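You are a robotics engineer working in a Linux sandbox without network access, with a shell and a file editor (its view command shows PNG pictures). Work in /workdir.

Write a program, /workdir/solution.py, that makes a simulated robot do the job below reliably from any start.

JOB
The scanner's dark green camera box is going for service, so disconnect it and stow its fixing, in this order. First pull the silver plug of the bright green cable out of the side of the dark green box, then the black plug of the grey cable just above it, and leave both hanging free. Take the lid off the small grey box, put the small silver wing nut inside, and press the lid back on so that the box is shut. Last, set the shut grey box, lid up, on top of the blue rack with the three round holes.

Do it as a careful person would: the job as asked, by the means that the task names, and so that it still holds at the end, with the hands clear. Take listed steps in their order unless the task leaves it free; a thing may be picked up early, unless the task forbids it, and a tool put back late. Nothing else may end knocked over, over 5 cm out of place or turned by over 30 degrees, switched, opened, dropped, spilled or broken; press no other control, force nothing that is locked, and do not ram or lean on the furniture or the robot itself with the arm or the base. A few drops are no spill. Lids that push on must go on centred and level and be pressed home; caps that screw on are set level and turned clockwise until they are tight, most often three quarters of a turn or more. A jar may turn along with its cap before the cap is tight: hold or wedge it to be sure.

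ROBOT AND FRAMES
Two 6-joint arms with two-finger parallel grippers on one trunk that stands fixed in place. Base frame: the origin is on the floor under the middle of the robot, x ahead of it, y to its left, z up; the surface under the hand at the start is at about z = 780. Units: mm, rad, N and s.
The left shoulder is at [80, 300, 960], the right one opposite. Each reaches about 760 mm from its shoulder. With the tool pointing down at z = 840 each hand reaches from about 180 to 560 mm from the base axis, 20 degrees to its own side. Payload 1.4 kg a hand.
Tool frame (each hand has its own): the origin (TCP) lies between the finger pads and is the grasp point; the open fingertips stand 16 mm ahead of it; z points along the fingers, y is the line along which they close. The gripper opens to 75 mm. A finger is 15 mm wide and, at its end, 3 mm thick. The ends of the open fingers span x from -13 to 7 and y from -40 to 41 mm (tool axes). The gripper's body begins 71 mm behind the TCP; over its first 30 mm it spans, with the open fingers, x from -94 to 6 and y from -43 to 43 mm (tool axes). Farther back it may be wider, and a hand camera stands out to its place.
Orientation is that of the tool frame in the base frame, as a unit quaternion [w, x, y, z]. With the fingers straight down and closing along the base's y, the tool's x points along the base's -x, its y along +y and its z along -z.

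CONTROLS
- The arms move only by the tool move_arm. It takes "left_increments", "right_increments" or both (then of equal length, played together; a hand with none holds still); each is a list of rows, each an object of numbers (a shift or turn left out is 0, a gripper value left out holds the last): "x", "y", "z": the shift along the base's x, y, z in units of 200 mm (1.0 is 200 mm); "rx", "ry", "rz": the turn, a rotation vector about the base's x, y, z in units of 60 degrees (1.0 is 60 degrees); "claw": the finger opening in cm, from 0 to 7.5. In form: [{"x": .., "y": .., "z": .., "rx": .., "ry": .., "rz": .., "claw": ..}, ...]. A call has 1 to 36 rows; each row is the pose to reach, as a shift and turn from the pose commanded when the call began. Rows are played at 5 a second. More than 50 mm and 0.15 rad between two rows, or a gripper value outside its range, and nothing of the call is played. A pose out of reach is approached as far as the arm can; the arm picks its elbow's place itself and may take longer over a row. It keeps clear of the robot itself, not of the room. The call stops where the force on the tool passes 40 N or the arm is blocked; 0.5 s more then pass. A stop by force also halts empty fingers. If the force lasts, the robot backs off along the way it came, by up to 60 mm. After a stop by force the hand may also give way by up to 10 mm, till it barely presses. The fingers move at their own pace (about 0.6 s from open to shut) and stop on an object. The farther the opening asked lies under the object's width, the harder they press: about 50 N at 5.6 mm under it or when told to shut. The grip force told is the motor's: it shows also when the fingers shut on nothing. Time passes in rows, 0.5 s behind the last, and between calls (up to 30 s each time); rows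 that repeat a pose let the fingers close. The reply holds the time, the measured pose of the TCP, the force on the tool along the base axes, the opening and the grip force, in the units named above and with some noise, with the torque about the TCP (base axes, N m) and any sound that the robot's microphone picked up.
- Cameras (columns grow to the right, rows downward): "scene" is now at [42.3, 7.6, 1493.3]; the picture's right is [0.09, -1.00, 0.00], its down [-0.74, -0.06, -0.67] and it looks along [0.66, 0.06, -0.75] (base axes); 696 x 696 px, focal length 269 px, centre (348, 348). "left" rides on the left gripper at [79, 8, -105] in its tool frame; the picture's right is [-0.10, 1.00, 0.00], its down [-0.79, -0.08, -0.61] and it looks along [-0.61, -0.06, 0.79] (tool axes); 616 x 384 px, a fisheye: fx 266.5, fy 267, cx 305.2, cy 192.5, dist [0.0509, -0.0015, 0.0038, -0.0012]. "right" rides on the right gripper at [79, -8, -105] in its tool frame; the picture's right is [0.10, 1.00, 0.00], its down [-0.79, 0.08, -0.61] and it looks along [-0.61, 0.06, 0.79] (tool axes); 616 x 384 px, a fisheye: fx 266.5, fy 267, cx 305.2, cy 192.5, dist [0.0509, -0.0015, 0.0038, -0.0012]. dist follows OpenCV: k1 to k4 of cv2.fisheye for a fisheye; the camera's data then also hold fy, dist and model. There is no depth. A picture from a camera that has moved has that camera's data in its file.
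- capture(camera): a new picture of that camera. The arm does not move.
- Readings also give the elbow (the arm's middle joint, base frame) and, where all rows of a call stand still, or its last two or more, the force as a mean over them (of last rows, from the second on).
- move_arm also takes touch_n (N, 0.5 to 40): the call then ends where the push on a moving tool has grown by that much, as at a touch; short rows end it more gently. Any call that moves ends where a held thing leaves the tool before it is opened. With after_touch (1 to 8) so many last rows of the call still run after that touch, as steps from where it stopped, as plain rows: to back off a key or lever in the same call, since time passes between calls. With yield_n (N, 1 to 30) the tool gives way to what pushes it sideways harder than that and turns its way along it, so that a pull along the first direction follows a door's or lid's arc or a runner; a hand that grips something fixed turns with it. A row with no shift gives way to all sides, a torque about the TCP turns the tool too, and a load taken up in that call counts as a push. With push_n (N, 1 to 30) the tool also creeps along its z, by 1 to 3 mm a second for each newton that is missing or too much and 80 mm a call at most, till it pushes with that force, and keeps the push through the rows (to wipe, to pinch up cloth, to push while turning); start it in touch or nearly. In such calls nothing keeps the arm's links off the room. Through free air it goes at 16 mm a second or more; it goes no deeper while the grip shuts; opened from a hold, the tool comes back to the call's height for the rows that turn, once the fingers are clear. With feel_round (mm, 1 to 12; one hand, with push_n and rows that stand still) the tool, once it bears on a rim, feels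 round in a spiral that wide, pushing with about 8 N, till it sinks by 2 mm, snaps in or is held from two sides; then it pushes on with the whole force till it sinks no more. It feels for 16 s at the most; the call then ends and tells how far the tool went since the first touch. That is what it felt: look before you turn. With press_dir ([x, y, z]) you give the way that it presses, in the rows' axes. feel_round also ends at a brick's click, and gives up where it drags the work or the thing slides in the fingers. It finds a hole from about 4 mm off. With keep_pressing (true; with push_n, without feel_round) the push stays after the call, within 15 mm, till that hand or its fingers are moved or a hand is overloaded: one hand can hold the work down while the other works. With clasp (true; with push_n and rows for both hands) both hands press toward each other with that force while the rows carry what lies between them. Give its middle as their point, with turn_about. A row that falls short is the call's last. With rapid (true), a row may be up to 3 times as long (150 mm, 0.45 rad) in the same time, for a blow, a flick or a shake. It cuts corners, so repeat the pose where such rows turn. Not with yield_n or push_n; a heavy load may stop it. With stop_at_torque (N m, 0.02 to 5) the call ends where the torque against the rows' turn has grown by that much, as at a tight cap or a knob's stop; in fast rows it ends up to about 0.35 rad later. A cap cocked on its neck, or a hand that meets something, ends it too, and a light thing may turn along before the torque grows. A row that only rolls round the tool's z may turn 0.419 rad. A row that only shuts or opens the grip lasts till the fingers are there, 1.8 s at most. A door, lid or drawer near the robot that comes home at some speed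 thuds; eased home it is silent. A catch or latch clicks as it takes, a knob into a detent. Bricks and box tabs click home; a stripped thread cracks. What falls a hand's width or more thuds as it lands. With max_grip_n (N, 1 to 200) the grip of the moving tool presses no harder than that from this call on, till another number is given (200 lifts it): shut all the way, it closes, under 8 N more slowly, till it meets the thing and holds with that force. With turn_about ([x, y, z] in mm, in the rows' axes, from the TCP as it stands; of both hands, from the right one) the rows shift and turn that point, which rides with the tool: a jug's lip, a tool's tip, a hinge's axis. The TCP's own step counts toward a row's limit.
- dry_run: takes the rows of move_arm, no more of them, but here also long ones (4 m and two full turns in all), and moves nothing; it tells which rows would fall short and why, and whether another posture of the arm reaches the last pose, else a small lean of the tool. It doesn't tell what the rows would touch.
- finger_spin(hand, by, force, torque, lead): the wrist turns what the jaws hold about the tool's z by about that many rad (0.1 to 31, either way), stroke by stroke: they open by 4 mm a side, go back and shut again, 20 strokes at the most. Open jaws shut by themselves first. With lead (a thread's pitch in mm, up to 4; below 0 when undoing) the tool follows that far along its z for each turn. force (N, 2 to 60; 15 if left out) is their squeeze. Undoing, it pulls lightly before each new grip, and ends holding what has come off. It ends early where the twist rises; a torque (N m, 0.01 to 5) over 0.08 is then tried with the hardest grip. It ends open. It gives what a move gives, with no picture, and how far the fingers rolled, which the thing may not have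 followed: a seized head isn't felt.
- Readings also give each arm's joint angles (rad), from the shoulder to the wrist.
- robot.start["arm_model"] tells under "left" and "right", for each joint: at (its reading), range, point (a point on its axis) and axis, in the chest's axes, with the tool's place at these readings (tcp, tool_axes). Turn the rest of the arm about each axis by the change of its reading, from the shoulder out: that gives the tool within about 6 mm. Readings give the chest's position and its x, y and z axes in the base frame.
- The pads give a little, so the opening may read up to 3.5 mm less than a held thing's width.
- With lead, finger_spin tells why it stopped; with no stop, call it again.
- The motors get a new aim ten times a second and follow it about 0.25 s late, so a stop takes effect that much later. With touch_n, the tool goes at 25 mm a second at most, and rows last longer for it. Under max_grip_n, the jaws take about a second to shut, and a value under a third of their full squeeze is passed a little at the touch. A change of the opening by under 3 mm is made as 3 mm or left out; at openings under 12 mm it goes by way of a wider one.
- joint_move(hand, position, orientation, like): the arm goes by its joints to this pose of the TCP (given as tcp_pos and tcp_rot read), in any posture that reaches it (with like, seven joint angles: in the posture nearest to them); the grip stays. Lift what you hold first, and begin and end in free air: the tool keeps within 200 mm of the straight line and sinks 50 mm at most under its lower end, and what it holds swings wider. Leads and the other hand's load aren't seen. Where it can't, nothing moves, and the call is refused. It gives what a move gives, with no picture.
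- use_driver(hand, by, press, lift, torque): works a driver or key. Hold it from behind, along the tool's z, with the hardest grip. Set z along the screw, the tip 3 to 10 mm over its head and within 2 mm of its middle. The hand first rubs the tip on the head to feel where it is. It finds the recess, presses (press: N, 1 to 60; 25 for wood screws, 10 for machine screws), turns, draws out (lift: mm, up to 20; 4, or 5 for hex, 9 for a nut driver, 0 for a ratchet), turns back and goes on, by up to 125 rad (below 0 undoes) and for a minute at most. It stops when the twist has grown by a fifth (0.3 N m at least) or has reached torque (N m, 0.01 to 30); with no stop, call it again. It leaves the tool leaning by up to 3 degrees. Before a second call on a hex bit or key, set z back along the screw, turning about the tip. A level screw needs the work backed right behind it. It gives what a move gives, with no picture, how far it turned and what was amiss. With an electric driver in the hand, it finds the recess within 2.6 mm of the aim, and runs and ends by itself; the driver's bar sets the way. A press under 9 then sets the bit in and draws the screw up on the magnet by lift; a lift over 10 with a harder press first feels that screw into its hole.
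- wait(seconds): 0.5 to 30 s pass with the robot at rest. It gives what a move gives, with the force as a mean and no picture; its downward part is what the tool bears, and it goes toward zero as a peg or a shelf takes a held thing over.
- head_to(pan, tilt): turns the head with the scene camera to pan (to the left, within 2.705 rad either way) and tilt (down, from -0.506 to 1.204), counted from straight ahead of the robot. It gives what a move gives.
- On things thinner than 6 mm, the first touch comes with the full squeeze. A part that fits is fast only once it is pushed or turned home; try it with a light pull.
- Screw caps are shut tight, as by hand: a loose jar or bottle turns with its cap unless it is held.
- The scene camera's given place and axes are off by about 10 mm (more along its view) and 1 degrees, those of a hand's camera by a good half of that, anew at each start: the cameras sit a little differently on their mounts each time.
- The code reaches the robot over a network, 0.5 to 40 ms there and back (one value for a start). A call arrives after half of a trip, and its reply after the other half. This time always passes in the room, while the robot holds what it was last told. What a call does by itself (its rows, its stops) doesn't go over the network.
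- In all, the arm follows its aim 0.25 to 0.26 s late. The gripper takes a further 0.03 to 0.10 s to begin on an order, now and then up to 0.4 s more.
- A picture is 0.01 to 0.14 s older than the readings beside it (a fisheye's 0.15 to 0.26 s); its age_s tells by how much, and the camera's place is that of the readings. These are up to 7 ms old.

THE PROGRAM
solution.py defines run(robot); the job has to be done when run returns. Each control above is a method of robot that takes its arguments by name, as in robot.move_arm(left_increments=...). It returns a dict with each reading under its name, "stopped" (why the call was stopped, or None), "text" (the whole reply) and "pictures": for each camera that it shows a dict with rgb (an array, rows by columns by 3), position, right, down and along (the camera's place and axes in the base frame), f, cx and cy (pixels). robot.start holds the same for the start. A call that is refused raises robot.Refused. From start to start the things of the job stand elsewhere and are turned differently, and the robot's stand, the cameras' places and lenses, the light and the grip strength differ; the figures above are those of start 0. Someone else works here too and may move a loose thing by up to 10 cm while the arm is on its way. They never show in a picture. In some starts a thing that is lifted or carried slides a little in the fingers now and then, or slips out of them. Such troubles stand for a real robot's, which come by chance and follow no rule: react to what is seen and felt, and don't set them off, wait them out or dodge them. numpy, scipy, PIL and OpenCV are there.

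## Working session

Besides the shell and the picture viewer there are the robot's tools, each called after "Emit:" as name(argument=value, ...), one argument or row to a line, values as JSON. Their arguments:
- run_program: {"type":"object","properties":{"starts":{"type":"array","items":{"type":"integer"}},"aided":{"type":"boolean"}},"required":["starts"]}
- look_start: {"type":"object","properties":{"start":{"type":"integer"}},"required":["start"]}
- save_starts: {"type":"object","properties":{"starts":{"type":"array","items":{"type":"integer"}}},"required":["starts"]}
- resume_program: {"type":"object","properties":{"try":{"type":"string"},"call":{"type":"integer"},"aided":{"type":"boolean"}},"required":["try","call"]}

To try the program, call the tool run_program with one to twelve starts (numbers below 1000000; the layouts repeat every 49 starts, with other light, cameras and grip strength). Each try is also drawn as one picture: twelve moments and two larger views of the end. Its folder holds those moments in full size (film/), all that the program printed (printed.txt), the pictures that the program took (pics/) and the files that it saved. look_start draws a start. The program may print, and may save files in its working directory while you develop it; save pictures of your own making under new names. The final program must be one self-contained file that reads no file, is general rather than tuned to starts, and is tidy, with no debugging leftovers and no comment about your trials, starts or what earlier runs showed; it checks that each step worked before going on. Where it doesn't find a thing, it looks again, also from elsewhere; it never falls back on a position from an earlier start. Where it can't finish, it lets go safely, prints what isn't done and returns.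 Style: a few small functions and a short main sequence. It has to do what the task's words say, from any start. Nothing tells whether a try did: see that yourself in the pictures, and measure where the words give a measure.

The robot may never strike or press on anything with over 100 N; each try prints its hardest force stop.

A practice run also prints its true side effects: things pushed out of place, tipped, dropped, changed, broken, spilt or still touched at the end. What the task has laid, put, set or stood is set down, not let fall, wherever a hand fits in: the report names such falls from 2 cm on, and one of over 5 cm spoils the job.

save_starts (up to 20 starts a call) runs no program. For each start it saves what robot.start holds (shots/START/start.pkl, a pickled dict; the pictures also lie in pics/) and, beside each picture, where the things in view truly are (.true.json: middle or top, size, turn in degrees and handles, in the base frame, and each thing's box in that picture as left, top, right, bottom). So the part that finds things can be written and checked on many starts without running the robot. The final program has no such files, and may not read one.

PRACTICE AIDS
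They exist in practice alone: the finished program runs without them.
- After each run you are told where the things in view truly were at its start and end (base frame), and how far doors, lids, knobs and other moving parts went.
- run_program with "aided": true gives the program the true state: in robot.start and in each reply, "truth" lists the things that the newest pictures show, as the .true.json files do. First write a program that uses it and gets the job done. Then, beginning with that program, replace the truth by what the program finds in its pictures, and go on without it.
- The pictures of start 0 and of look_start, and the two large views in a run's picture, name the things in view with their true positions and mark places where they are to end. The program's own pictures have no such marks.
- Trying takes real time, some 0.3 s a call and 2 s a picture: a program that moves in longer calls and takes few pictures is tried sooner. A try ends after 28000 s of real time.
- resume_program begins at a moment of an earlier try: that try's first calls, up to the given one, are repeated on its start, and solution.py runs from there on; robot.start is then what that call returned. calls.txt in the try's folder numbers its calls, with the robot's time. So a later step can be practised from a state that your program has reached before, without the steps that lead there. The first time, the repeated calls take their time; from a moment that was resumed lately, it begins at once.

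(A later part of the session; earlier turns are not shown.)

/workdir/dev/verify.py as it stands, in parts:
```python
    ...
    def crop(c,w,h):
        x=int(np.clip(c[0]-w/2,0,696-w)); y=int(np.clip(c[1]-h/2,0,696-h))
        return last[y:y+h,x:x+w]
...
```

View /workdir/dev/retry.png

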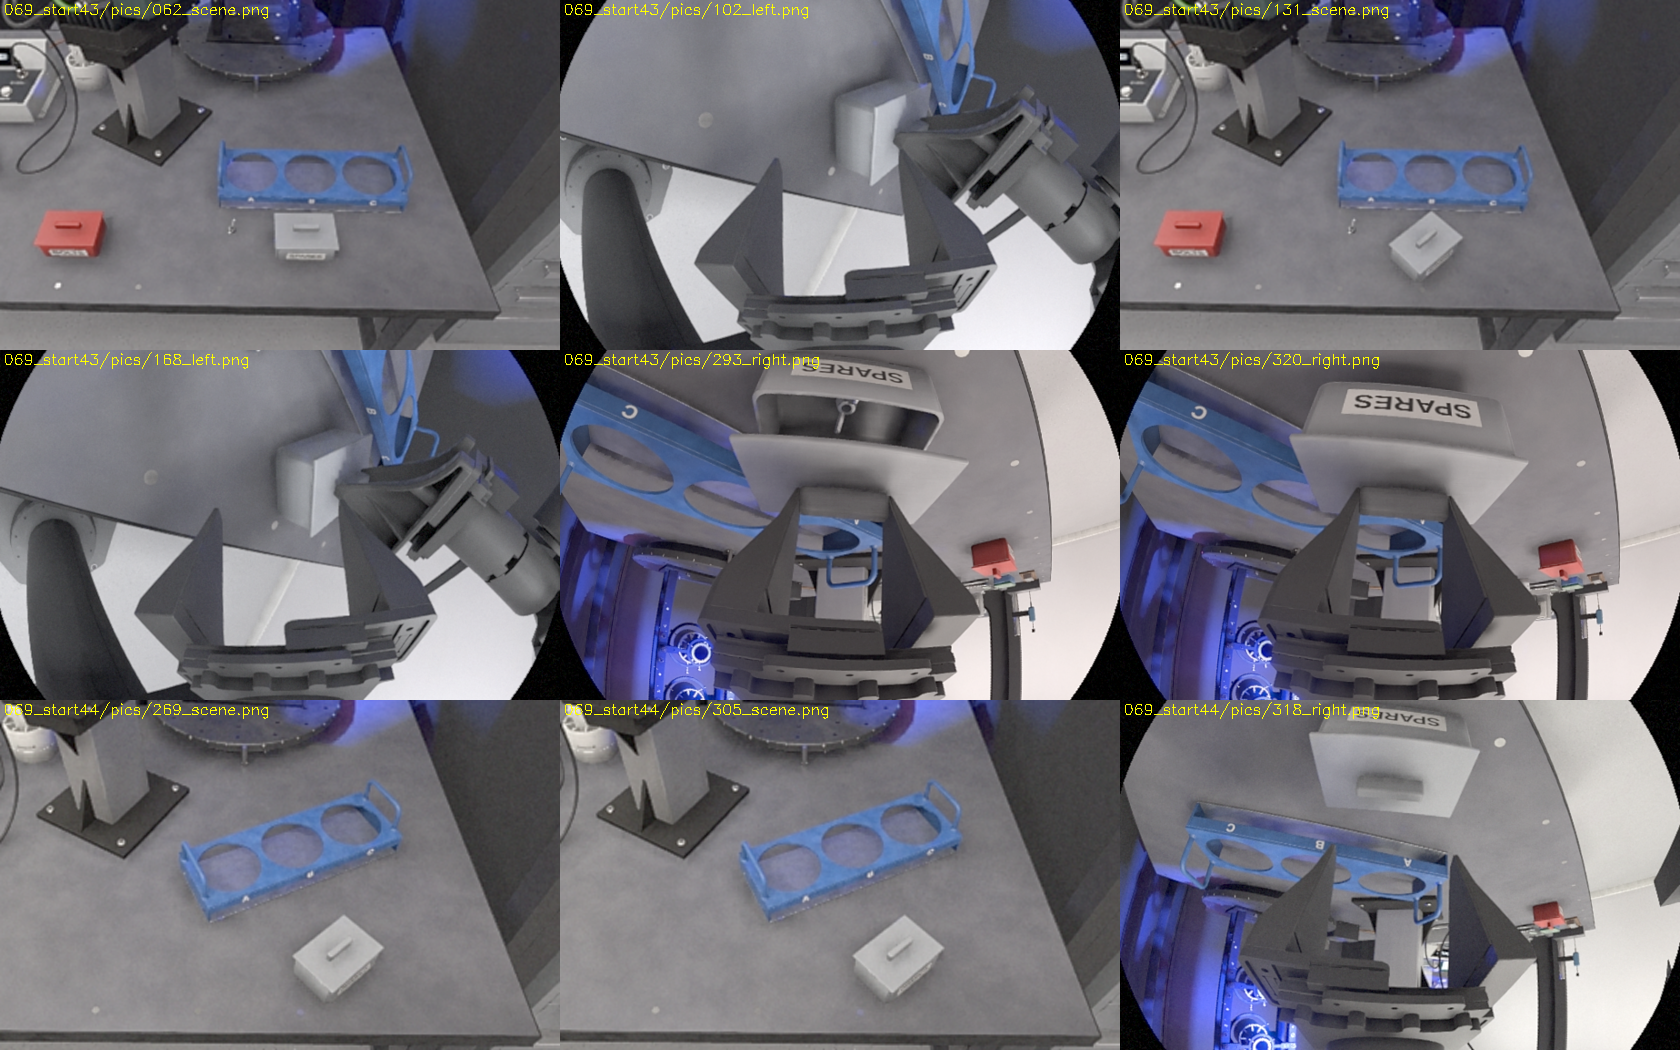

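Emit:
run_program(
  starts=[92,138,1207,5311,20480,77013,150002,333331,480017,612345,808080,999001],
  aided=false,
)

```text
start 92: the program ran to its end; ended at 594 s after 431 calls; force stops 0; side effects: none; picture: runs/070_start92/film.png
truly, at the start (base frame, mm): data plug middle [650.0, 226.0, 1226.0], turned -120.0 degrees; trigger plug middle [659.0, 231.0, 1268.0], turned -120.0 degrees; parts box middle [460.0, -109.0, 802.0], turned -90.0 degrees; wing nut middle [490.0, 31.0, 790.0], turned 167.0 degrees; blue component rack middle [606.0, -132.0, 830.0], turned -92.0 degrees; parts box lid middle [460.0, 341.0, 835.0], turned -90.0 degrees; parts box middle [460.0, 341.0, 802.0], turned -90.0 degrees; parts box lid middle [460.0, -109.0, 835.0], turned -90.0 degrees; black scanner lead middle [762.0, 447.0, 937.0]; spray can button middle [655.0, 615.0, 927.0], slid to -0.0 (shut 0.0, open 4.0); matting spray can middle [655.0, 615.0, 848.0], turned -90.0 degrees; black link cable middle [707.0, 389.0, 1161.0]; green data cable middle [654.0, 291.0, 1241.0]
truly, at the end (base frame, mm): data plug middle [653.0, 245.0, 1178.0], turned -128.0 degrees; trigger plug middle [656.0, 250.0, 1233.0], turned -124.0 degrees; parts box middle [601.0, -193.0, 848.0], turned -62.0 degrees; wing nut middle [597.0, -196.0, 840.0], turned -151.0 degrees; blue component rack middle [606.0, -132.0, 830.0], turned -91.0 degrees; gauge block middle [420.0, 770.0, 794.0], turned -85.0 degrees; parts box lid middle [460.0, 341.0, 835.0], turned -90.0 degrees
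truly, parts that move: spray can button slides from 0 (shut) to 4 (open) mm: -0 at the start, -0 to -0 on the way, -0 at the end; camera box data socket slides from 0 (shut) to 0 (open) mm: -0 at the start, -0 to -0 on the way, 0 at the end; camera box trigger socket slides from 0 (shut) to 0 (open) mm: 0 at the start, 0 to 0 on the way, 0 at the end
Could not take the lid off the box: the lid stayed on
Could not take the lid off the box: a move ended early: stopped in row 1 (left hand): the arm was blocked (hand on something outside); the commanded pose is now the measured one
Could not put the wing nut in the box: the wing nut is not where it was seen
The job is done.

start 138: the program ran to its end; ended at 358 s after 264 calls; force stops 0; side effects: none; picture: runs/070_start138/film.png
truly, at the start (base frame, mm): data plug middle [600.0, 276.0, 1226.0], turned -120.0 degrees; trigger plug middle [609.0, 281.0, 1268.0], turned -120.0 degrees; parts box middle [475.0, 0.0, 802.0], turned -90.0 degrees; wing nut middle [385.0, 120.0, 790.0], turned -140.0 degrees; blue component rack middle [747.0, -161.0, 830.0], turned 78.0 degrees; parts box lid middle [475.0, 450.0, 835.0], turned -90.0 degrees; parts box middle [475.0, 450.0, 802.0], turned -90.0 degrees; parts box lid middle [475.0, 0.0, 835.0], turned -90.0 degrees; black scanner lead middle [712.0, 497.0, 937.0]; black link cable middle [657.0, 439.0, 1161.0]; green data cable middle [604.0, 341.0, 1241.0]; camera box data socket middle [629.0, 259.0, 1226.0], slid to -0.0 (shut 0.0, open 0.0); spray can button middle [605.0, 665.0, 927.0], slid to -0.0 (shut 0.0, open 4.0); matting spray can middle [605.0, 665.0, 848.0], turned -90.0 degrees; grey trigger cable middle [604.0, 332.0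, 1270.0]
truly, at the end (base frame, mm): data plug middle [603.0, 295.0, 1178.0], turned -128.0 degrees; trigger plug middle [605.0, 300.0, 1234.0], turned -125.0 degrees; parts box middle [721.0, -221.0, 848.0], turned -85.0 degrees; blue component rack middle [747.0, -161.0, 830.0], turned 78.0 degrees; gauge block middle [370.0, 820.0, 794.0], turned -85.0 degrees
truly, parts that move: camera box data socket slides from 0 (shut) to 0 (open) mm: -0 at the start, -0 to -0 on the way, 0 at the end; spray can button slides from 0 (shut) to 4 (open) mm: -0 at the start, -0 to -0 on the way, -0 at the end; camera box trigger socket slides from 0 (shut) to 0 (open) mm: 0 at the start, 0 to 0 on the way, 0 at the end
The job is done.

start 1207: the program ran to its end; ended at 398 s after 273 calls; force stops 0; side effects: none; picture: runs/070_start1207/film.png
truly, at the start (base frame, mm): data plug middle [700.0, 226.0, 1226.0], turned -120.0 degrees; trigger plug middle [709.0, 231.0, 1268.0], turned -120.0 degrees; parts box middle [510.0, 21.0, 802.0], turned -90.0 degrees; wing nut middle [599.0, 234.0, 790.0], turned -140.0 degrees; blue component rack middle [639.0, -178.0, 830.0], turned 172.0 degrees; parts box lid middle [510.0, 471.0, 835.0], turned -90.0 degrees; parts box middle [510.0, 471.0, 802.0], turned -90.0 degrees; parts box lid middle [510.0, 21.0, 835.0], turned -90.0 degrees; black scanner lead middle [812.0, 447.0, 937.0]; matting spray can middle [705.0, 615.0, 848.0], turned -90.0 degrees; spray can button middle [705.0, 615.0, 927.0], slid to -0.0 (shut 0.0, open 4.0)
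truly, at the end (base frame, mm): data plug middle [703.0, 245.0, 1178.0], turned -129.0 degrees; trigger plug middle [705.0, 251.0, 1228.0], turned -129.0 degrees; parts box middle [582.0, -164.0, 848.0], turned -128.0 degrees; blue component rack middle [639.0, -178.0, 830.0], turned 171.0 degrees
truly, parts that move: spray can button slides from 0 (shut) to 4 (open) mm: -0 at the start, -0 to -0 on the way, -0 at the end; camera box data socket slides from 0 (shut) to 0 (open) mm: -0 at the start, -0 to -0 on the way, 0 at the end; camera box trigger socket slides from 0 (shut) to 0 (open) mm: 0 at the start, 0 to 0 on the way, 0 at the end
The job is done.

start 5311: the program ran to its end; ended at 337 s after 251 calls; force stops 0; side effects: none; picture: runs/070_start5311/film.png
truly, at the start (base frame, mm): data plug middle [650.0, 176.0, 1226.0], turned -120.0 degrees; trigger plug middle [659.0, 181.0, 1268.0], turned -120.0 degrees; parts box middle [408.0, -100.0, 802.0], turned -90.0 degrees; wing nut middle [498.0, 12.0, 790.0], turned 23.0 degrees; blue component rack middle [741.0, -227.0, 830.0], turned -12.0 degrees; parts box lid middle [408.0, 350.0, 835.0], turned -90.0 degrees; parts box middle [408.0, 350.0, 802.0], turned -90.0 degrees; parts box lid middle [408.0, -100.0, 835.0], turned -90.0 degrees; spray can button middle [655.0, 565.0, 927.0], slid to -0.0 (shut 0.0, open 4.0); matting spray can middle [655.0, 565.0, 848.0], turned -90.0 degrees; black scanner lead middle [762.0, 397.0, 937.0]; black link cable middle [707.0, 339.0, 1161.0]; gauge block middle [420.0, 720.0, 794.0], turned -85.0 degrees; green data cable middle [654.0, 241.0, 1241.0]
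truly, at the end (base frame, mm): data plug middle [653.0, 195.0, 1178.0], turned -128.0 degrees; trigger plug middle [654.0, 201.0, 1232.0], turned -127.0 degrees; parts box middle [687.0, -214.0, 848.0], turned -52.0 degrees; wing nut middle [686.0, -218.0, 840.0], turned 55.0 degrees; blue component rack middle [741.0, -227.0, 830.0], turned -12.0 degrees; gauge block middle [420.0, 720.0, 794.0], turned -85.0 degrees; gauge block middle [420.0, 785.0, 791.0], turned -89.0 degrees; gauge block tray middle [420.0, 785.0, 784.0], turned -90.0 degrees
truly, parts that move: spray can button slides from 0 (shut) to 4 (open) mm: -0 at the start, -0 to -0 on the way, -0 at the end; camera box data socket slides from 0 (shut) to 0 (open) mm: -0 at the start, -0 to -0 on the way, 0 at the end; camera box trigger socket slides from 0 (shut) to 0 (open) mm: 0 at the start, 0 to 0 on the way, 0 at the end
The job is done.

start 20480: the program ran to its end; ended at 382 s after 256 calls; force stops 0; side effects: none; picture: runs/070_start20480/film.png
truly, at the start (base frame, mm): data plug middle [650.0, 226.0, 1226.0], turned -120.0 degrees; trigger plug middle [659.0, 231.0, 1268.0], turned -120.0 degrees; parts box middle [460.0, -193.0, 802.0], turned -90.0 degrees; wing nut middle [387.0, -94.0, 790.0], turned 0.0 degrees; blue component rack middle [773.0, -265.0, 830.0], turned 142.0 degrees; parts box lid middle [460.0, 257.0, 835.0], turned -90.0 degrees; parts box middle [460.0, 257.0, 802.0], turned -90.0 degrees; parts box lid middle [460.0, -193.0, 835.0], turned -90.0 degrees; black scanner lead middle [762.0, 447.0, 937.0]; spray can button middle [655.0, 615.0, 927.0], slid to -0.0 (shut 0.0, open 4.0); matting spray can middle [655.0,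 615.0, 848.0], turned -90.0 degrees; black link cable middle [707.0, 389.0, 1161.0]; green data cable middle [654.0, 291.0, 1241.0]
truly, at the end (base frame, mm): data plug middle [653.0, 245.0, 1178.0], turned -128.0 degrees; trigger plug middle [655.0, 251.0, 1231.0], turned -126.0 degrees; parts box middle [727.0, -226.0, 848.0], turned -79.0 degrees; wing nut middle [727.0, -224.0, 840.0], turned 10.0 degrees; blue component rack middle [773.0, -265.0, 830.0], turned 142.0 degrees; gauge block middle [420.0, 770.0, 794.0], turned -85.0 degrees
truly, parts that move: spray can button slides from 0 (shut) to 4 (open) mm: -0 at the start, -0 to -0 on the way, -0 at the end; camera box data socket slides from 0 (shut) to 0 (open) mm: -0 at the start, -0 to -0 on the way, 0 at the end; camera box trigger socket slides from 0 (shut) to 0 (open) mm: 0 at the start, 0 to 0 on the way, 0 at the end
The job is done.

start 77013: the program ran to its end; ended at 438 s after 293 calls; force stops 0; side effects: none; picture: runs/070_start77013/film.png
truly, at the start (base frame, mm): data plug middle [600.0, 226.0, 1226.0], turned -120.0 degrees; trigger plug middle [609.0, 231.0, 1268.0], turned -120.0 degrees; parts box middle [410.0, -80.0, 802.0], turned -90.0 degrees; wing nut middle [479.0, 134.0, 790.0], turned 164.0 degrees; blue component rack middle [565.0, -302.0, 830.0], turned 23.0 degrees; parts box lid middle [410.0, 370.0, 835.0], turned -90.0 degrees; parts box middle [410.0, 370.0, 802.0], turned -90.0 degrees; parts box lid middle [410.0, -80.0, 835.0], turned -90.0 degrees; black scanner lead middle [712.0, 447.0, 937.0]; spray can button middle [605.0, 615.0, 927.0], slid to -0.0 (shut 0.0, open 4.0); matting spray can middle [605.0, 615.0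, 848.0], turned -90.0 degrees; black link cable middle [657.0, 389.0, 1161.0]; green data cable middle [604.0, 291.0, 1241.0]; camera box data socket middle [629.0, 209.0, 1226.0], slid to -0.0 (shut 0.0, open 0.0); grey trigger cable middle [604.0, 282.0, 1270.0]
truly, at the end (base frame, mm): data plug middle [603.0, 245.0, 1178.0], turned -128.0 degrees; trigger plug middle [604.0, 251.0, 1231.0], turned -128.0 degrees; parts box middle [510.0, -328.0, 848.0], turned -76.0 degrees; wing nut middle [509.0, -333.0, 840.0], turned 108.0 degrees; blue component rack middle [565.0, -302.0, 830.0], turned 23.0 degrees; parts box lid middle [410.0, 370.0, 835.0], turned -90.0 degrees; parts box middle [410.0, 370.0, 802.0], turned -90.0 degrees
truly, parts that move: spray can button slides from 0 (shut) to 4 (open) mm: -0 at the start, -0 to -0 on the way, -0 at the end; camera box data socket slides from 0 (shut) to 0 (open) mm: -0 at the start, -0 to -0 on the way, 0 at the end; camera box trigger socket slides from 0 (shut) to 0 (open) mm: 0 at the start, 0 to 0 on the way, 0 at the end
Could not put the wing nut in the box: the wing nut is not where it was seen
The job is done.

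start 150002: the program ran to its end; ended at 371 s after 272 calls; force stops 0; side effects: none; picture: runs/070_start150002/film.png
truly, at the start (base frame, mm): data plug middle [655.0, -335.0, 1226.0], turned -165.0 degrees; trigger plug middle [665.0, -338.0, 1268.0], turned -165.0 degrees; parts box middle [366.0, -436.0, 802.0], turned -135.0 degrees; wing nut middle [477.0, -320.0, 790.0], turned -57.0 degrees; blue component rack middle [511.0, -663.0, 830.0], turned 47.0 degrees; parts box lid middle [366.0, -436.0, 835.0], turned -135.0 degrees; parts box lid middle [684.0, -118.0, 835.0], turned -135.0 degrees; parts box middle [684.0, -118.0, 802.0], turned -135.0 degrees; camera box data socket middle [663.0, -368.0, 1226.0], slid to -0.0 (shut 0.0, open 0.0)
truly, at the end (base frame, mm): data plug middle [670.0, -323.0, 1178.0], turned -174.0 degrees; trigger plug middle [681.0, -320.0, 1234.0], turned -167.0 degrees; parts box middle [554.0, -624.0, 848.0], turned -111.0 degrees; wing nut middle [555.0, -627.0, 840.0], turned -17.0 degrees; blue component rack middle [511.0, -663.0, 830.0], turned 47.0 degrees
truly, parts that move: camera box data socket slides from 0 (shut) to 0 (open) mm: -0 at the start, -0 to -0 on the way, 0 at the end; camera box trigger socket slides from 0 (shut) to 0 (open) mm: 0 at the start, 0 to 0 on the way, 0 at the end; spray can button slides from 0 (shut) to 4 (open) mm: -0 at the start, -0 to -0 on the way, -0 at the end; turning ring rack turns from 0 (shut) to 180 (open) degrees: -0 at the start, -0 to -0 on the way, -0 at the end
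Could not put the wing nut in the box: the wing nut is not where it was seen
The job is done.

start 333331: the program ran to its end; ended at 362 s after 265 calls; force stops 0; side effects: none; picture: runs/070_start333331/film.png
truly, at the start (base frame, mm): data plug middle [700.0, 226.0, 1226.0], turned -120.0 degrees; trigger plug middle [709.0, 231.0, 1268.0], turned -120.0 degrees; parts box middle [510.0, 22.0, 802.0], turned -90.0 degrees; wing nut middle [426.0, 230.0, 790.0], turned 151.0 degrees; blue component rack middle [776.0, -206.0, 830.0], turned 171.0 degrees; parts box lid middle [510.0, 472.0, 835.0], turned -90.0 degrees; parts box middle [510.0, 472.0, 802.0], turned -90.0 degrees; parts box lid middle [510.0, 22.0, 835.0], turned -90.0 degrees; black scanner lead middle [812.0, 447.0, 937.0]; spray can button middle [705.0, 615.0, 927.0], slid to -0.0 (shut 0.0, open 4.0); matting spray can middle [705.0, 615.0, 848.0], turned -90.0 degrees
truly, at the end (base frame, mm): data plug middle [703.0, 245.0, 1178.0], turned -128.0 degrees; trigger plug middle [706.0, 252.0, 1230.0], turned -127.0 degrees; parts box middle [717.0, -206.0, 848.0], turned -58.0 degrees; wing nut middle [721.0, -208.0, 840.0], turned 123.0 degrees; blue component rack middle [776.0, -206.0, 830.0], turned 171.0 degrees
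truly, parts that move: spray can button slides from 0 (shut) to 4 (open) mm: -0 at the start, -0 to -0 on the way, -0 at the end; camera box data socket slides from 0 (shut) to 0 (open) mm: -0 at the start, -0 to -0 on the way, 0 at the end; camera box trigger socket slides from 0 (shut) to 0 (open) mm: 0 at the start, 0 to 0 on the way, 0 at the end
The job is done.

start 480017: the program ran to its end; ended at 353 s after 264 calls; force stops 0; side effects: none; picture: runs/070_start480017/film.png
truly, at the start (base frame, mm): data plug middle [655.0, -335.0, 1226.0], turned -165.0 degrees; trigger plug middle [665.0, -338.0, 1268.0], turned -165.0 degrees; parts box middle [366.0, -436.0, 802.0], turned -135.0 degrees; wing nut middle [477.0, -320.0, 790.0], turned -57.0 degrees; blue component rack middle [511.0, -663.0, 830.0], turned 47.0 degrees; parts box lid middle [366.0, -436.0, 835.0], turned -135.0 degrees; parts box lid middle [684.0, -118.0, 835.0], turned -135.0 degrees; parts box middle [684.0, -118.0, 802.0], turned -135.0 degrees; camera box data socket middle [663.0, -368.0, 1226.0], slid to -0.0 (shut 0.0, open 0.0)
truly, at the end (base frame, mm): data plug middle [670.0, -324.0, 1178.0], turned -173.0 degrees; trigger plug middle [679.0, -316.0, 1233.0], turned -171.0 degrees; parts box middle [555.0, -625.0, 848.0], turned -111.0 degrees; wing nut middle [557.0, -625.0, 840.0], turned -45.0 degrees; blue component rack middle [511.0, -663.0, 830.0], turned 47.0 degrees
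truly, parts that move: camera box data socket slides from 0 (shut) to 0 (open) mm: -0 at the start, -0 to -0 on the way, 0 at the end; camera box trigger socket slides from 0 (shut) to 0 (open) mm: 0 at the start, 0 to 0 on the way, 0 at the end; spray can button slides from 0 (shut) to 4 (open) mm: -0 at the start, -0 to -0 on the way, -0 at the end; turning ring rack turns from 0 (shut) to 180 (open) degrees: -0 at the start, -0 to -0 on the way, -0 at the end
The job is done.

start 612345: the program ran to its end; ended at 496 s after 375 calls; force stops 0; side effects: none; picture: runs/070_start612345/film.png
truly, at the start (base frame, mm): data plug middle [600.0, 226.0, 1226.0], turned -120.0 degrees; trigger plug middle [609.0, 231.0, 1268.0], turned -120.0 degrees; parts box middle [410.0, -10.0, 802.0], turned -90.0 degrees; wing nut middle [538.0, 142.0, 790.0], turned -28.0 degrees; blue component rack middle [633.0, -108.0, 830.0], turned 86.0 degrees; parts box lid middle [410.0, 440.0, 835.0], turned -90.0 degrees; parts box middle [410.0, 440.0, 802.0], turned -90.0 degrees; parts box lid middle [410.0, -10.0, 835.0], turned -90.0 degrees; black scanner lead middle [712.0, 447.0, 937.0]; spray can button middle [605.0, 615.0, 927.0], slid to -0.0 (shut 0.0, open 4.0); matting spray can middle [605.0, 615.0, 848.0], turned -90.0 degrees; black link cable middle [657.0, 389.0, 1161.0]; green data cable middle [604.0, 291.0, 1241.0]; camera box data socket middle [629.0, 209.0, 1226.0], slid to -0.0 (shut 0.0, open 0.0); grey trigger cable middle [604.0, 282.0, 1270.0]
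truly, at the end (base frame, mm): data plug middle [603.0, 245.0, 1178.0], turned -128.0 degrees; trigger plug middle [605.0, 250.0, 1234.0], turned -125.0 degrees; parts box middle [638.0, -172.0, 848.0], turned -54.0 degrees; wing nut middle [635.0, -174.0, 840.0], turned -55.0 degrees; blue component rack middle [633.0, -108.0, 830.0], turned 86.0 degrees; parts box lid middle [410.0, 440.0, 835.0], turned -90.0 degrees; parts box middle [410.0, 440.0, 802.0], turned -90.0 degrees; gauge block tray middle [370.0, 835.0, 784.0], turned -90.0 degrees
truly, parts that move: spray can button slides from 0 (shut) to 4 (open) mm: -0 at the start, -0 to -0 on the way, -0 at the end; camera box data socket slides from 0 (shut) to 0 (open) mm: -0 at the start, -0 to -0 on the way, 0 at the end; camera box trigger socket slides from 0 (shut) to 0 (open) mm: 0 at the start, 0 to 0 on the way, 0 at the end
Could not put the wing nut in the box: the fingers missed the wing nut
Could not put the wing nut in the box: a move ended early: stopped in row 2 (left hand): the arm was blocked; the commanded pose is now the measured one
Could not put the wing nut in the box: a move ended early: stopped in row 2 (left hand): the arm was blocked; the commanded pose is now the measured one
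The job is done.

start 808080: the program ran to its end; ended at 397 s after 257 calls; force stops 0; side effects: none; picture: runs/070_start808080/film.png
truly, at the start (base frame, mm): data plug middle [650.0, 276.0, 1226.0], turned -120.0 degrees; trigger plug middle [659.0, 281.0, 1268.0], turned -120.0 degrees; parts box middle [460.0, -151.0, 802.0], turned -90.0 degrees; wing nut middle [504.0, -5.0, 790.0], turned -150.0 degrees; blue component rack middle [662.0, -191.0, 830.0], turned -93.0 degrees; parts box lid middle [460.0, 299.0, 835.0], turned -90.0 degrees; parts box middle [460.0, 299.0, 802.0], turned -90.0 degrees; parts box lid middle [460.0, -151.0, 835.0], turned -90.0 degrees; black scanner lead middle [762.0, 497.0, 937.0]; black link cable middle [707.0, 439.0, 1161.0]; green data cable middle [654.0, 341.0, 1241.0]; camera box data socket middle [679.0, 259.0, 1226.0], slid to -0.0 (shut 0.0, open 0.0)
truly, at the end (base frame, mm): data plug middle [652.0, 295.0, 1178.0], turned -129.0 degrees; trigger plug middle [657.0, 303.0, 1231.0], turned -124.0 degrees; parts box middle [660.0, -250.0, 848.0], turned -73.0 degrees; wing nut middle [658.0, -252.0, 840.0], turned -165.0 degrees; blue component rack middle [662.0, -191.0, 830.0], turned -93.0 degrees; gauge block middle [420.0, 820.0, 794.0], turned -85.0 degrees
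truly, parts that move: camera box data socket slides from 0 (shut) to 0 (open) mm: -0 at the start, -0 to -0 on the way, 0 at the end; camera box trigger socket slides from 0 (shut) to 0 (open) mm: 0 at the start, 0 to 0 on the way, 0 at the end
The job is done.

start 999001: the program ran to its end; ended at 416 s after 266 calls; force stops 0; side effects: none; picture: runs/070_start999001/film.png
truly, at the start (base frame, mm): data plug middle [700.0, 226.0, 1226.0], turned -120.0 degrees; trigger plug middle [709.0, 231.0, 1268.0], turned -120.0 degrees; parts box middle [510.0, 37.0, 802.0], turned -90.0 degrees; wing nut middle [540.0, 237.0, 790.0], turned -37.0 degrees; blue component rack middle [727.0, -186.0, 830.0], turned -76.0 degrees; parts box lid middle [510.0, 487.0, 835.0], turned -90.0 degrees; parts box middle [510.0, 487.0, 802.0], turned -90.0 degrees; parts box lid middle [510.0, 37.0, 835.0], turned -90.0 degrees; spray can button middle [705.0, 615.0, 927.0], slid to -0.0 (shut 0.0, open 4.0); matting spray can middle [705.0, 615.0, 848.0], turned -90.0 degrees; black scanner lead middle [812.0, 447.0, 937.0]
truly, at the end (base frame, mm): data plug middle [703.0, 245.0, 1178.0], turned -128.0 degrees; trigger plug middle [705.0, 249.0, 1234.0], turned -125.0 degrees; parts box middle [714.0, -125.0, 848.0], turned -165.0 degrees; blue component rack middle [727.0, -186.0, 830.0], turned -76.0 degrees
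truly, parts that move: spray can button slides from 0 (shut) to 4 (open) mm: -0 at the start, -0 to -0 on the way, -0 at the end; camera box data socket slides from 0 (shut) to 0 (open) mm: -0 at the start, -0 to -0 on the way, 0 at the end; camera box trigger socket slides from 0 (shut) to 0 (open) mm: 0 at the start, 0 to 0 on the way, 0 at the end; calibrate key slides from 0 (shut) to 3 (open) mm: -0 at the start, -0 to -0 on the way, -0 at the end
The job is done.
```

```bash
cd /workdir; python dev/verify.py 070_start92 070_start138 070_start1207 070_start5311 070_start20480 070_start77013; mv dev/verify.png dev/va.png; python dev/verify.py 070_start150002 070_start333331 070_start480017 070_start612345 070_start808080 070_start999001; python - <<'EOF'
from PIL import Image
import numpy as np
a=np.hstack([np.array(Image.open(f'/workdir/dev/{n}.png')) for n in ('va','verify')])
Image.fromarray(a).resize((1600,1200),Image.LANCZOS).save('/workdir/dev/verify_a.png')
EOF
for s in 92 612345; do ls runs/070_start$s/pics | grep png | tr '\n' ' '; echo; grep -n capture runs/070_start$s/calls.txt | awk '{printf "%s ", $1}' | sed 's/:[0-9]*//g'; echo; done; cat dev/b.sh; cat dev/dbg.py
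```

```text
000_left.png 000_right.png 000_scene.png 007_left.png 010_left.png 025_left.png 028_left.png 052_scene.png 061_right.png 065_right.png 075_right.png 094_left.png 119_right.png 138_scene.png 148_right.png 152_right.png 160_right.png 175_left.png 210_scene.png 221_right.png 224_right.png 232_right.png 246_left.png 260_right.png 277_scene.png 284_right.png 290_right.png 298_right.png 307_scene.png 316_right.png 322_right.png 328_right.png 361_scene.png 368_right.png 373_scene.png 381_right.png 384_right.png 396_right.png 411_right.png 426_scene.png 435_right.png 440_right.png 443_right.png 457_scene.png 473_scene.png 
5 8 20 23 42 49 52 61 76 97 114 123 126 133 147 179 189 192 199 212 225 241 248 254 261 270 279 285 290 322 329 334 342 345 356 371 385 394 399 402 415 431 
000_left.png 000_right.png 000_scene.png 007_left.png 010_left.png 025_left.png 028_left.png 050_scene.png 059_right.png 063_right.png 072_right.png 089_left.png 104_right.png 120_scene.png 128_left.png 134_left.png 139_left.png 156_scene.png 163_left.png 173_left.png 185_scene.png 193_left.png 203_left.png 215_scene.png 223_left.png 233_left.png 241_left.png 267_scene.png 274_right.png 279_right.png 285_right.png 308_scene.png 315_right.png 320_scene.png 327_right.png 330_right.png 341_right.png 352_right.png 367_scene.png 375_right.png 380_right.png 383_right.png 395_scene.png 414_scene.png 
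5 8 20 23 40 47 50 58 71 83 97 104 109 114 129 136 145 156 164 173 184 192 201 209 233 240 245 250 272 279 284 291 294 304 315 329 337 342 345 356 375 
#!/bin/bash
cd /workdir; cat src/*.py dev/dbg.py > solution.py; echo "RESUME=${1:-None}" >> solution.py; python3 -c "exec(open('solution.py').read())"


# ======== development hooks
import pickle, time, os, sys, traceback
np.set_printoptions(precision=1,suppress=True,linewidth=200)
_T0=time.process_time(); _D={'n':0,'clock':0,'truth':[],'k':0}
def log(*a):
    with open('log.txt','a') as f: print(f"[{_D['n']} {_D['clock']:.0f}s]",*a,file=f)
def pr(T): return f"{T[:3,3]} {Rotation.from_matrix(T[:3,:3]).as_euler('xyz',degrees=True)}"
_NAMES={'parts box':'box','parts box lid':'lid','wing nut':'nut','blue component rack':'rack'}
class Proxy:
    def __init__(s,r): s._r=r; s.start=r.start; s.Refused=r.Refused
    def __getattr__(s,name):
        f=getattr(s._r,name)
        def g(**k):
            _D['n']+=1; r=f(**k); _D['clock']=r.get('clock',_D['clock'])
            if name=='move_arm':
                with open('moves.txt','a') as fm:
                    for sd in('left','right'):
                        if sd+'_increments' in k: print(_D['n'],sd[0],len(k[sd+'_increments']),' '.join(f'{x:.3f}' for i,x in enumerate(r[sd+'_joint angles']) if i!=2),'|',*[round(x) for x in r[sd+'_tcp_pos']],'| F',*[round(x) for x in r[sd+'_contact_force']],'w',r[sd+'_grip_width'],sys._getframe(2).f_code.co_name,sys._getframe(3).f_code.co_name,sys._getframe(4).f_code.co_name,file=fm)
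            if r.get('stopped') or 'heard' in r or 'out of reach' in r['text']: log('   note',r.get('stopped'),r.get('heard'),[x[:30] for x in r if 'out of' in x])
            if name=='capture': os.makedirs('d',exist_ok=True); pickle.dump({**list(r['pictures'].values())[0],'truth':r.get('truth')},open(f"d/{_D['n']:03d}.pic",'wb'))
            if name=='capture' and 'truth' in r:
                t=' | '.join(f"{_NAMES[t['name']]} {[round(c) for c in t['centre']]} {t.get('yaw')} {t.get('tilt')}" for t in r['truth'] if t['name'] in _NAMES and (t['name'],tuple(t['centre']),t.get('yaw'),t.get('tilt')) not in _D['truth'])
                _D['truth']+=[(t['name'],tuple(t['centre']),t.get('yaw'),t.get('tilt')) for t in r['truth'] if t['name'] in _NAMES]
                if t: log('   TRUE',t)
            return r
        return g
def dump(view,shape,T,text):
    im=(255*(view.rgb/255)**.7).astype(np.uint8).copy(); P=shape if isinstance(shape,np.ndarray) else shape.edges(place(inv(T),view.pose[:3,3]))[0][:,0]
    for u in view.project(place(T,P)):
        if np.abs(u).max()<1e4: cv2.circle(im,(int(round(u[0])),int(round(u[1]))),0,(255,0,0),-1)
    _D['k']+=1; os.makedirs('d',exist_ok=True); cv2.imwrite(f"d/{_D['n']:03d}_{_D['k']:02d}{text}.jpg",im[...,::-1]); return f"d/{_D['n']:03d}_{_D['k']:02d}{text}"
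_SH={id(s):t.name.replace(" ","") for t in(LID,SHUT_BOX,OPEN_BOX,RACK) for s in(t.shape,t.distant)}; _SH[id(SCANNER)]='scanner'
_fit=fit
def fit(view,shape,guess,spread,**kw):
    T,q=_fit(view,shape,guess,spread,**kw)
    if id(shape) in _SH:
        n=_SH[id(shape)]; log('  fit',sys._getframe(1).f_code.co_name,n,f'q={q:.2f}',*change(guess,T),'at',T[:3,3].round(),round(bearing(T[:3,0])))
        f=dump(view,shape,T,n); pickle.dump(dict(pose=view.pose,nan=np.packbits(np.isnan(view.channels['tone'])),guess=guess,spread=spread,T=T,q=q,who=sys._getframe(1).f_code.co_name),open(f+'.pkl','wb'))
    return T,q
_fn=find_bore
def find_bore(view,near,span):
    T,s=_fn(view,near,span); log('  nut',f's={s:.2f}',T[:3,3]-near,'at',T[:3,3].round(),round(bearing(T[:3,0])))
    f=dump(view,np.array([[0,0,9],[17,0,19],[-17,0,19],[25,0,19],[-25,0,19]]),T,'nut'); pickle.dump(dict(pose=view.pose,nan=np.packbits(np.isnan(view.channels['tone'])),guess=near,spread=span,T=T,q=s,who=''),open(f+'.pkl','wb')); return T,s
def _short(x):
    if isinstance(x,Hand): return x.side
    if isinstance(x,Thing): return x.name
    if isinstance(x,np.ndarray) and x.shape==(4,4): return pr(x)
    if isinstance(x,tuple): return '('+', '.join(map(_short,x))+')'
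    return f'{x:.2f}' if isinstance(x,(float,np.floating)) else str(x) if isinstance(x,(int,str,np.bool_)) else ''
def _trace(owner,name):
    f=getattr(owner,name) if owner else globals()[name]
    def g(*a,**k):
        t=time.process_time(); r=f(*a,**k); h=[x for x in a if isinstance(x,Hand)]
        log(' ',name,*filter(None,map(_short,a)),'->',_short(r),*(['| now',pr(h[0].pose),'w',h[0].width] if h and name!='sight' else []),*(['| off',*change(h[0].told,h[0].pose)] if name=='sight' else []),f'cpu {time.process_time()-t:.1f}' if time.process_time()-t>2 else '')
        return r
    setattr(owner,name,g) if owner else globals().__setitem__(name,g)
for _o,_n in ((Room,'cheapest'),(Hand,'sight'),(Hand,'close_on'),(Hand,'release'),(None,'stands_open'),(None,'set_down'),(None,'prise'),(Scene,'take_in'),(None,'glint'),(None,'find_nut')): _trace(_o,_n)
class _P(pickle.Pickler):
    def persistent_id(s,o):
        if isinstance(o,Proxy): return 'robot'
        if isinstance(o,Thing): return o.name
        if o is Scene or o is Hand: return o.__name__
_attempt=attempt
def attempt(scene,what,step):
    log('STEP',what)
    if what!='let go': _P(open(f"state_{_D['n']}.pkl",'wb')).dump((what,{**scene.__dict__,'hands':[{**h.__dict__,'reply':{}} for h in scene.hands]}))
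    def logged(s):
        try: step(s)
        except Exception as e: log('FAILED',repr(e),[f.name for f in traceback.extract_tb(e.__traceback__) if f.name not in('g','logged')]); raise
    return _attempt(scene,what,logged)
_run=run
def run(robot):
    robot=Proxy(robot)
    if not RESUME: _run(robot)
    else:
        u=pickle.Unpickler(open(f'/workdir/runs/{RESUME[0]}/state_{RESUME[1]}.pkl','rb'))
        class U(pickle.Unpickler):
            def persistent_load(s,i): return robot if i=='robot' else {t.name:t for t in(LID,SHUT_BOX,OPEN_BOX,RACK,NUT)}[i]
        what,d=U(open(f'/workdir/runs/{RESUME[0]}/state_{RESUME[1]}.pkl','rb')).load(); _D['n']=RESUME[1]
        scene=Scene.__new__(Scene); scene.__dict__.update(d); scene.hands=[Hand.__new__(Hand) for _ in range(2)]
        for h,x in zip(scene.hands,d['hands']): h.__dict__.update(x)
        for w,step in STEPS[[w for w,_ in STEPS].index(what):][:RESUME[2] if len(RESUME)>2 else 9]:
            if not persist(scene,w,step): print('gave up',w); break
    if 'truth' in robot.start: robot.capture(camera='scene')
    log('END cpu',round(time.process_time()-_T0))
TRIES=5
def rel(hand,goal=None,tag=''):
    r=hand.robot.capture(camera=hand.side); p=hand.pose[:3,3]
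    b,l=[min([t for t in r['truth'] if t['name']==n] or [None],key=lambda t:t and norm(t['centre']-p)) for n in('parts box','parts box lid')]
    log('REL',tag,*(change(goal,hand.pose) if goal is not None else []),'|',(np.array(l['centre'])-b['centre'],l['yaw']-b['yaw'],l['tilt'],b['tilt'],b['centre']) if b and l else None)
_prise=prise
def prise(scene,hand):
    global play; helper=scene.other(hand)
    _P(open(f"prise_{_D['n']}.pkl",'wb')).dump([{**h.__dict__,'reply':{k:v for k,v in h.reply.items() if k!='pictures'}} for h in (hand,helper)])
    box=hand.pose@hand.held; g=hand.pose; p0=play; rows=[]
    def pl(aims,*a,**k):
        p0(aims,*a,**k)
        if len(aims)==2: rows.append(np.r_[place(inv(hand.pose@hand.held)@helper.pose,[0,0,15])+[55*helper.sign,0,22],(inv(box)@hand.pose@hand.held)[[0,2],3]])
    play=pl
    try: return _prise(scene,hand)
    finally: play=p0; log('BRACE',len(rows)-1,*[''.join(f'{x:.0f},' for x in r) for r in rows[:-1]])
def hands_at(robot,path):
    class U(pickle.Unpickler):
        def persistent_load(s,i): return robot if i=='robot' else {t.name:t for t in(LID,SHUT_BOX,OPEN_BOX,RACK,NUT)}[i]
    H=[Hand.__new__(Hand) for _ in range(2)]
    for h,x in zip(H,U(open('/workdir/runs/'+path,'rb')).load()): h.__dict__.update(x)
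    return H
_press=press_lid
def press_lid(scene,hand):
    rc=hand.reach; n=[]
    def reach(g,*a): rc(g,*a); n.append(1); len(n)==2 and log('REL',change(g,hand.pose)[0].round())
    hand.reach=reach
    try: _press(scene,hand)
    finally: del hand.reach
DROP={}; DROPS={}
_move=Arm.move
def _mv(self,goal,*a,**k):
    n=getattr(self.load,'name',None); key=next(((n,f.name) for f in traceback.extract_stack() if (n,f.name) in DROP),None) if DROP else None
    if key and norm(change(self.pose,goal)[0][:2])>60:
        _move(self,self.between(self.pose,goal,DROP.pop(key)),*a,**k); log('DROP',pr(self.pose)); self.grip(75); self.grip(0); raise Failed('dropped')
    _move(self,goal,*a,**k)
Arm.move=_mv
_r1=run
def run(robot):
    if DROPS: DROP.update(DROPS.get(round([t for t in robot.start['truth'] if 'component rack' in t['name']][0]['centre'][1]),{}))
    _r1(robot)
```

View /workdir/dev/verify_a.png

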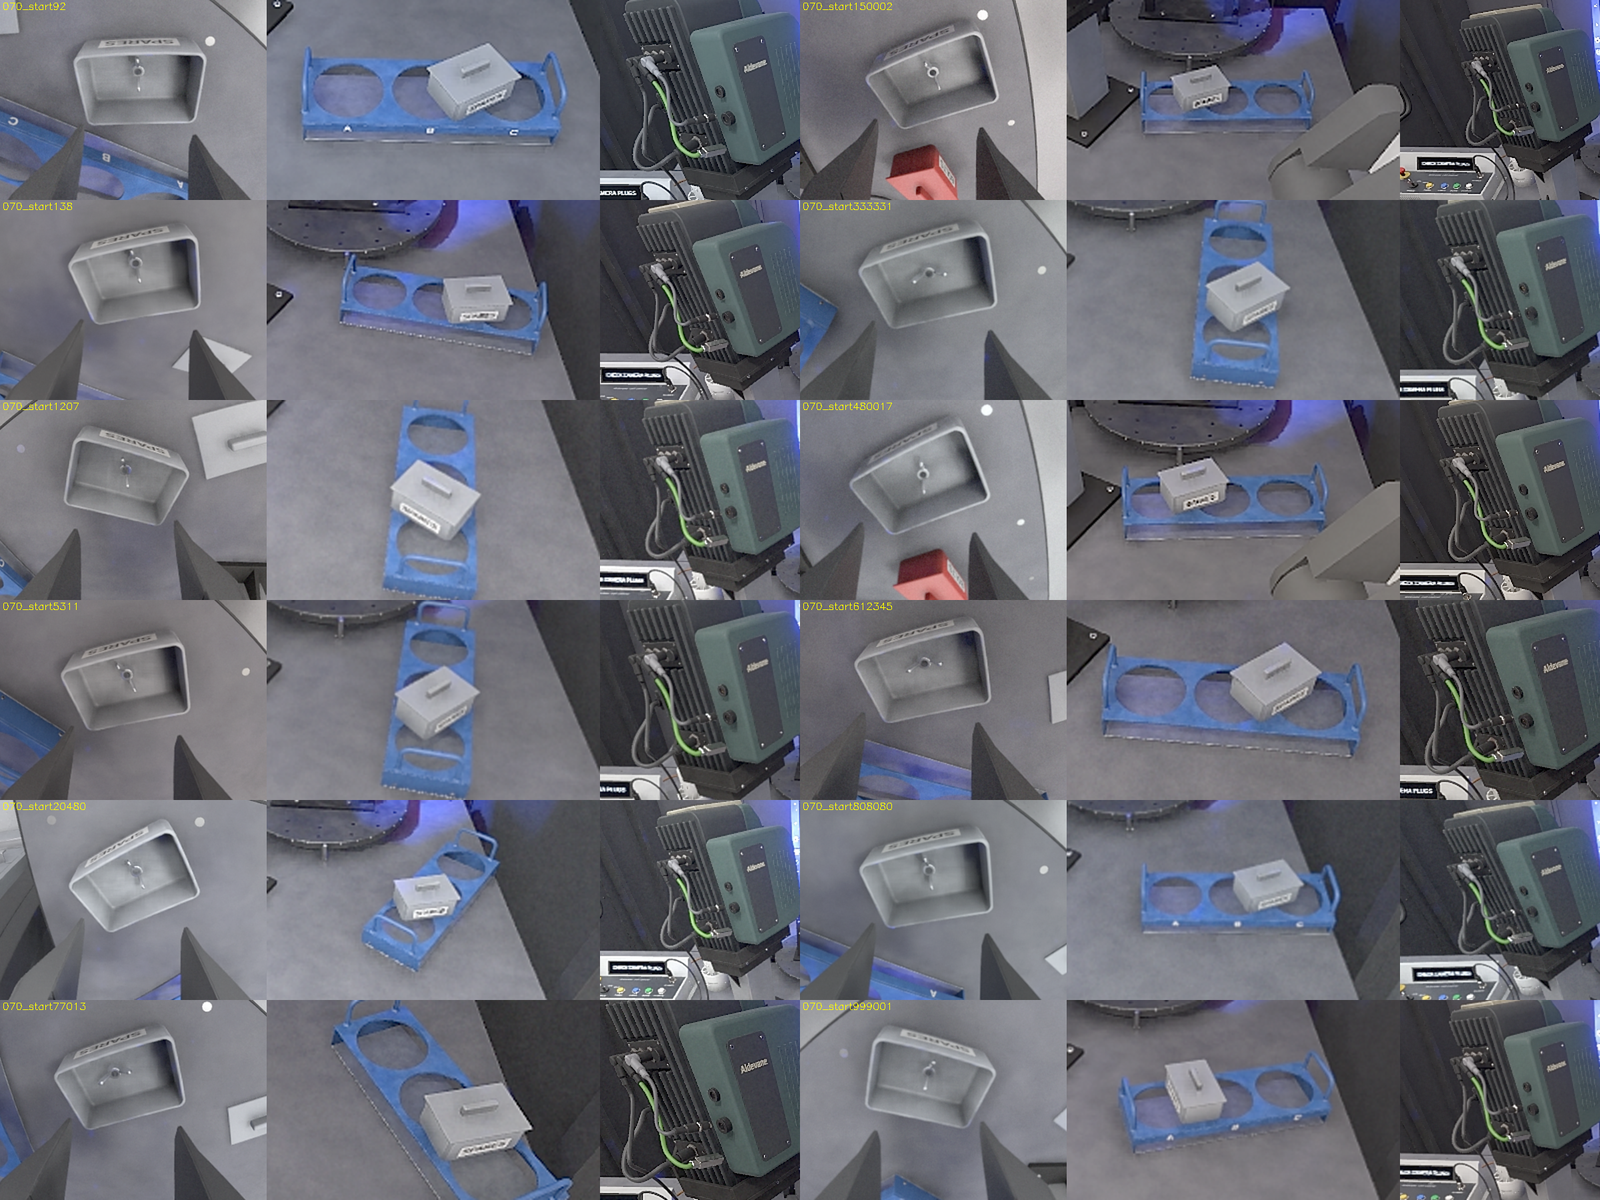

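```bash
cd /workdir; cp solution.py dev/solution_v8_clean.py; python - <<'EOF'
import numpy as np, cv2
from PIL import Image
def g(f,c=None):
    im=Image.open('runs/'+f).convert('RGB')
    if c: im=im.crop(c)
    im=(255*(np.array(im)/255)**.65).astype(np.uint8); im=cv2.resize(im,(520,325),interpolation=cv2.INTER_CUBIC)
    cv2.putText(im,f,(3,14),0,.5,(255,255,0),1); return im
c=(180,240,540,465)
a='070_start92/pics/'; b='070_start612345/pics/'
rows=[[g(b+'120_scene.png',c),g(b+'134_left.png'),g(b+'139_left.png')],
      [g(b+'156_scene.png',c),g(b+'163_left.png'),g(b+'173_left.png')],
      [g(b+'215_scene.png',c),g(b+'233_left.png'),g(b+'241_left.png')],
      [g(a+'094_left.png'),g(a+'175_left.png'),g(a+'246_left.png')]]
Image.fromarray(np.vstack([np.hstack(r) for r in rows])).save('dev/retry.png')
EOF
dev/b.sh
```

```text
(no output)
```

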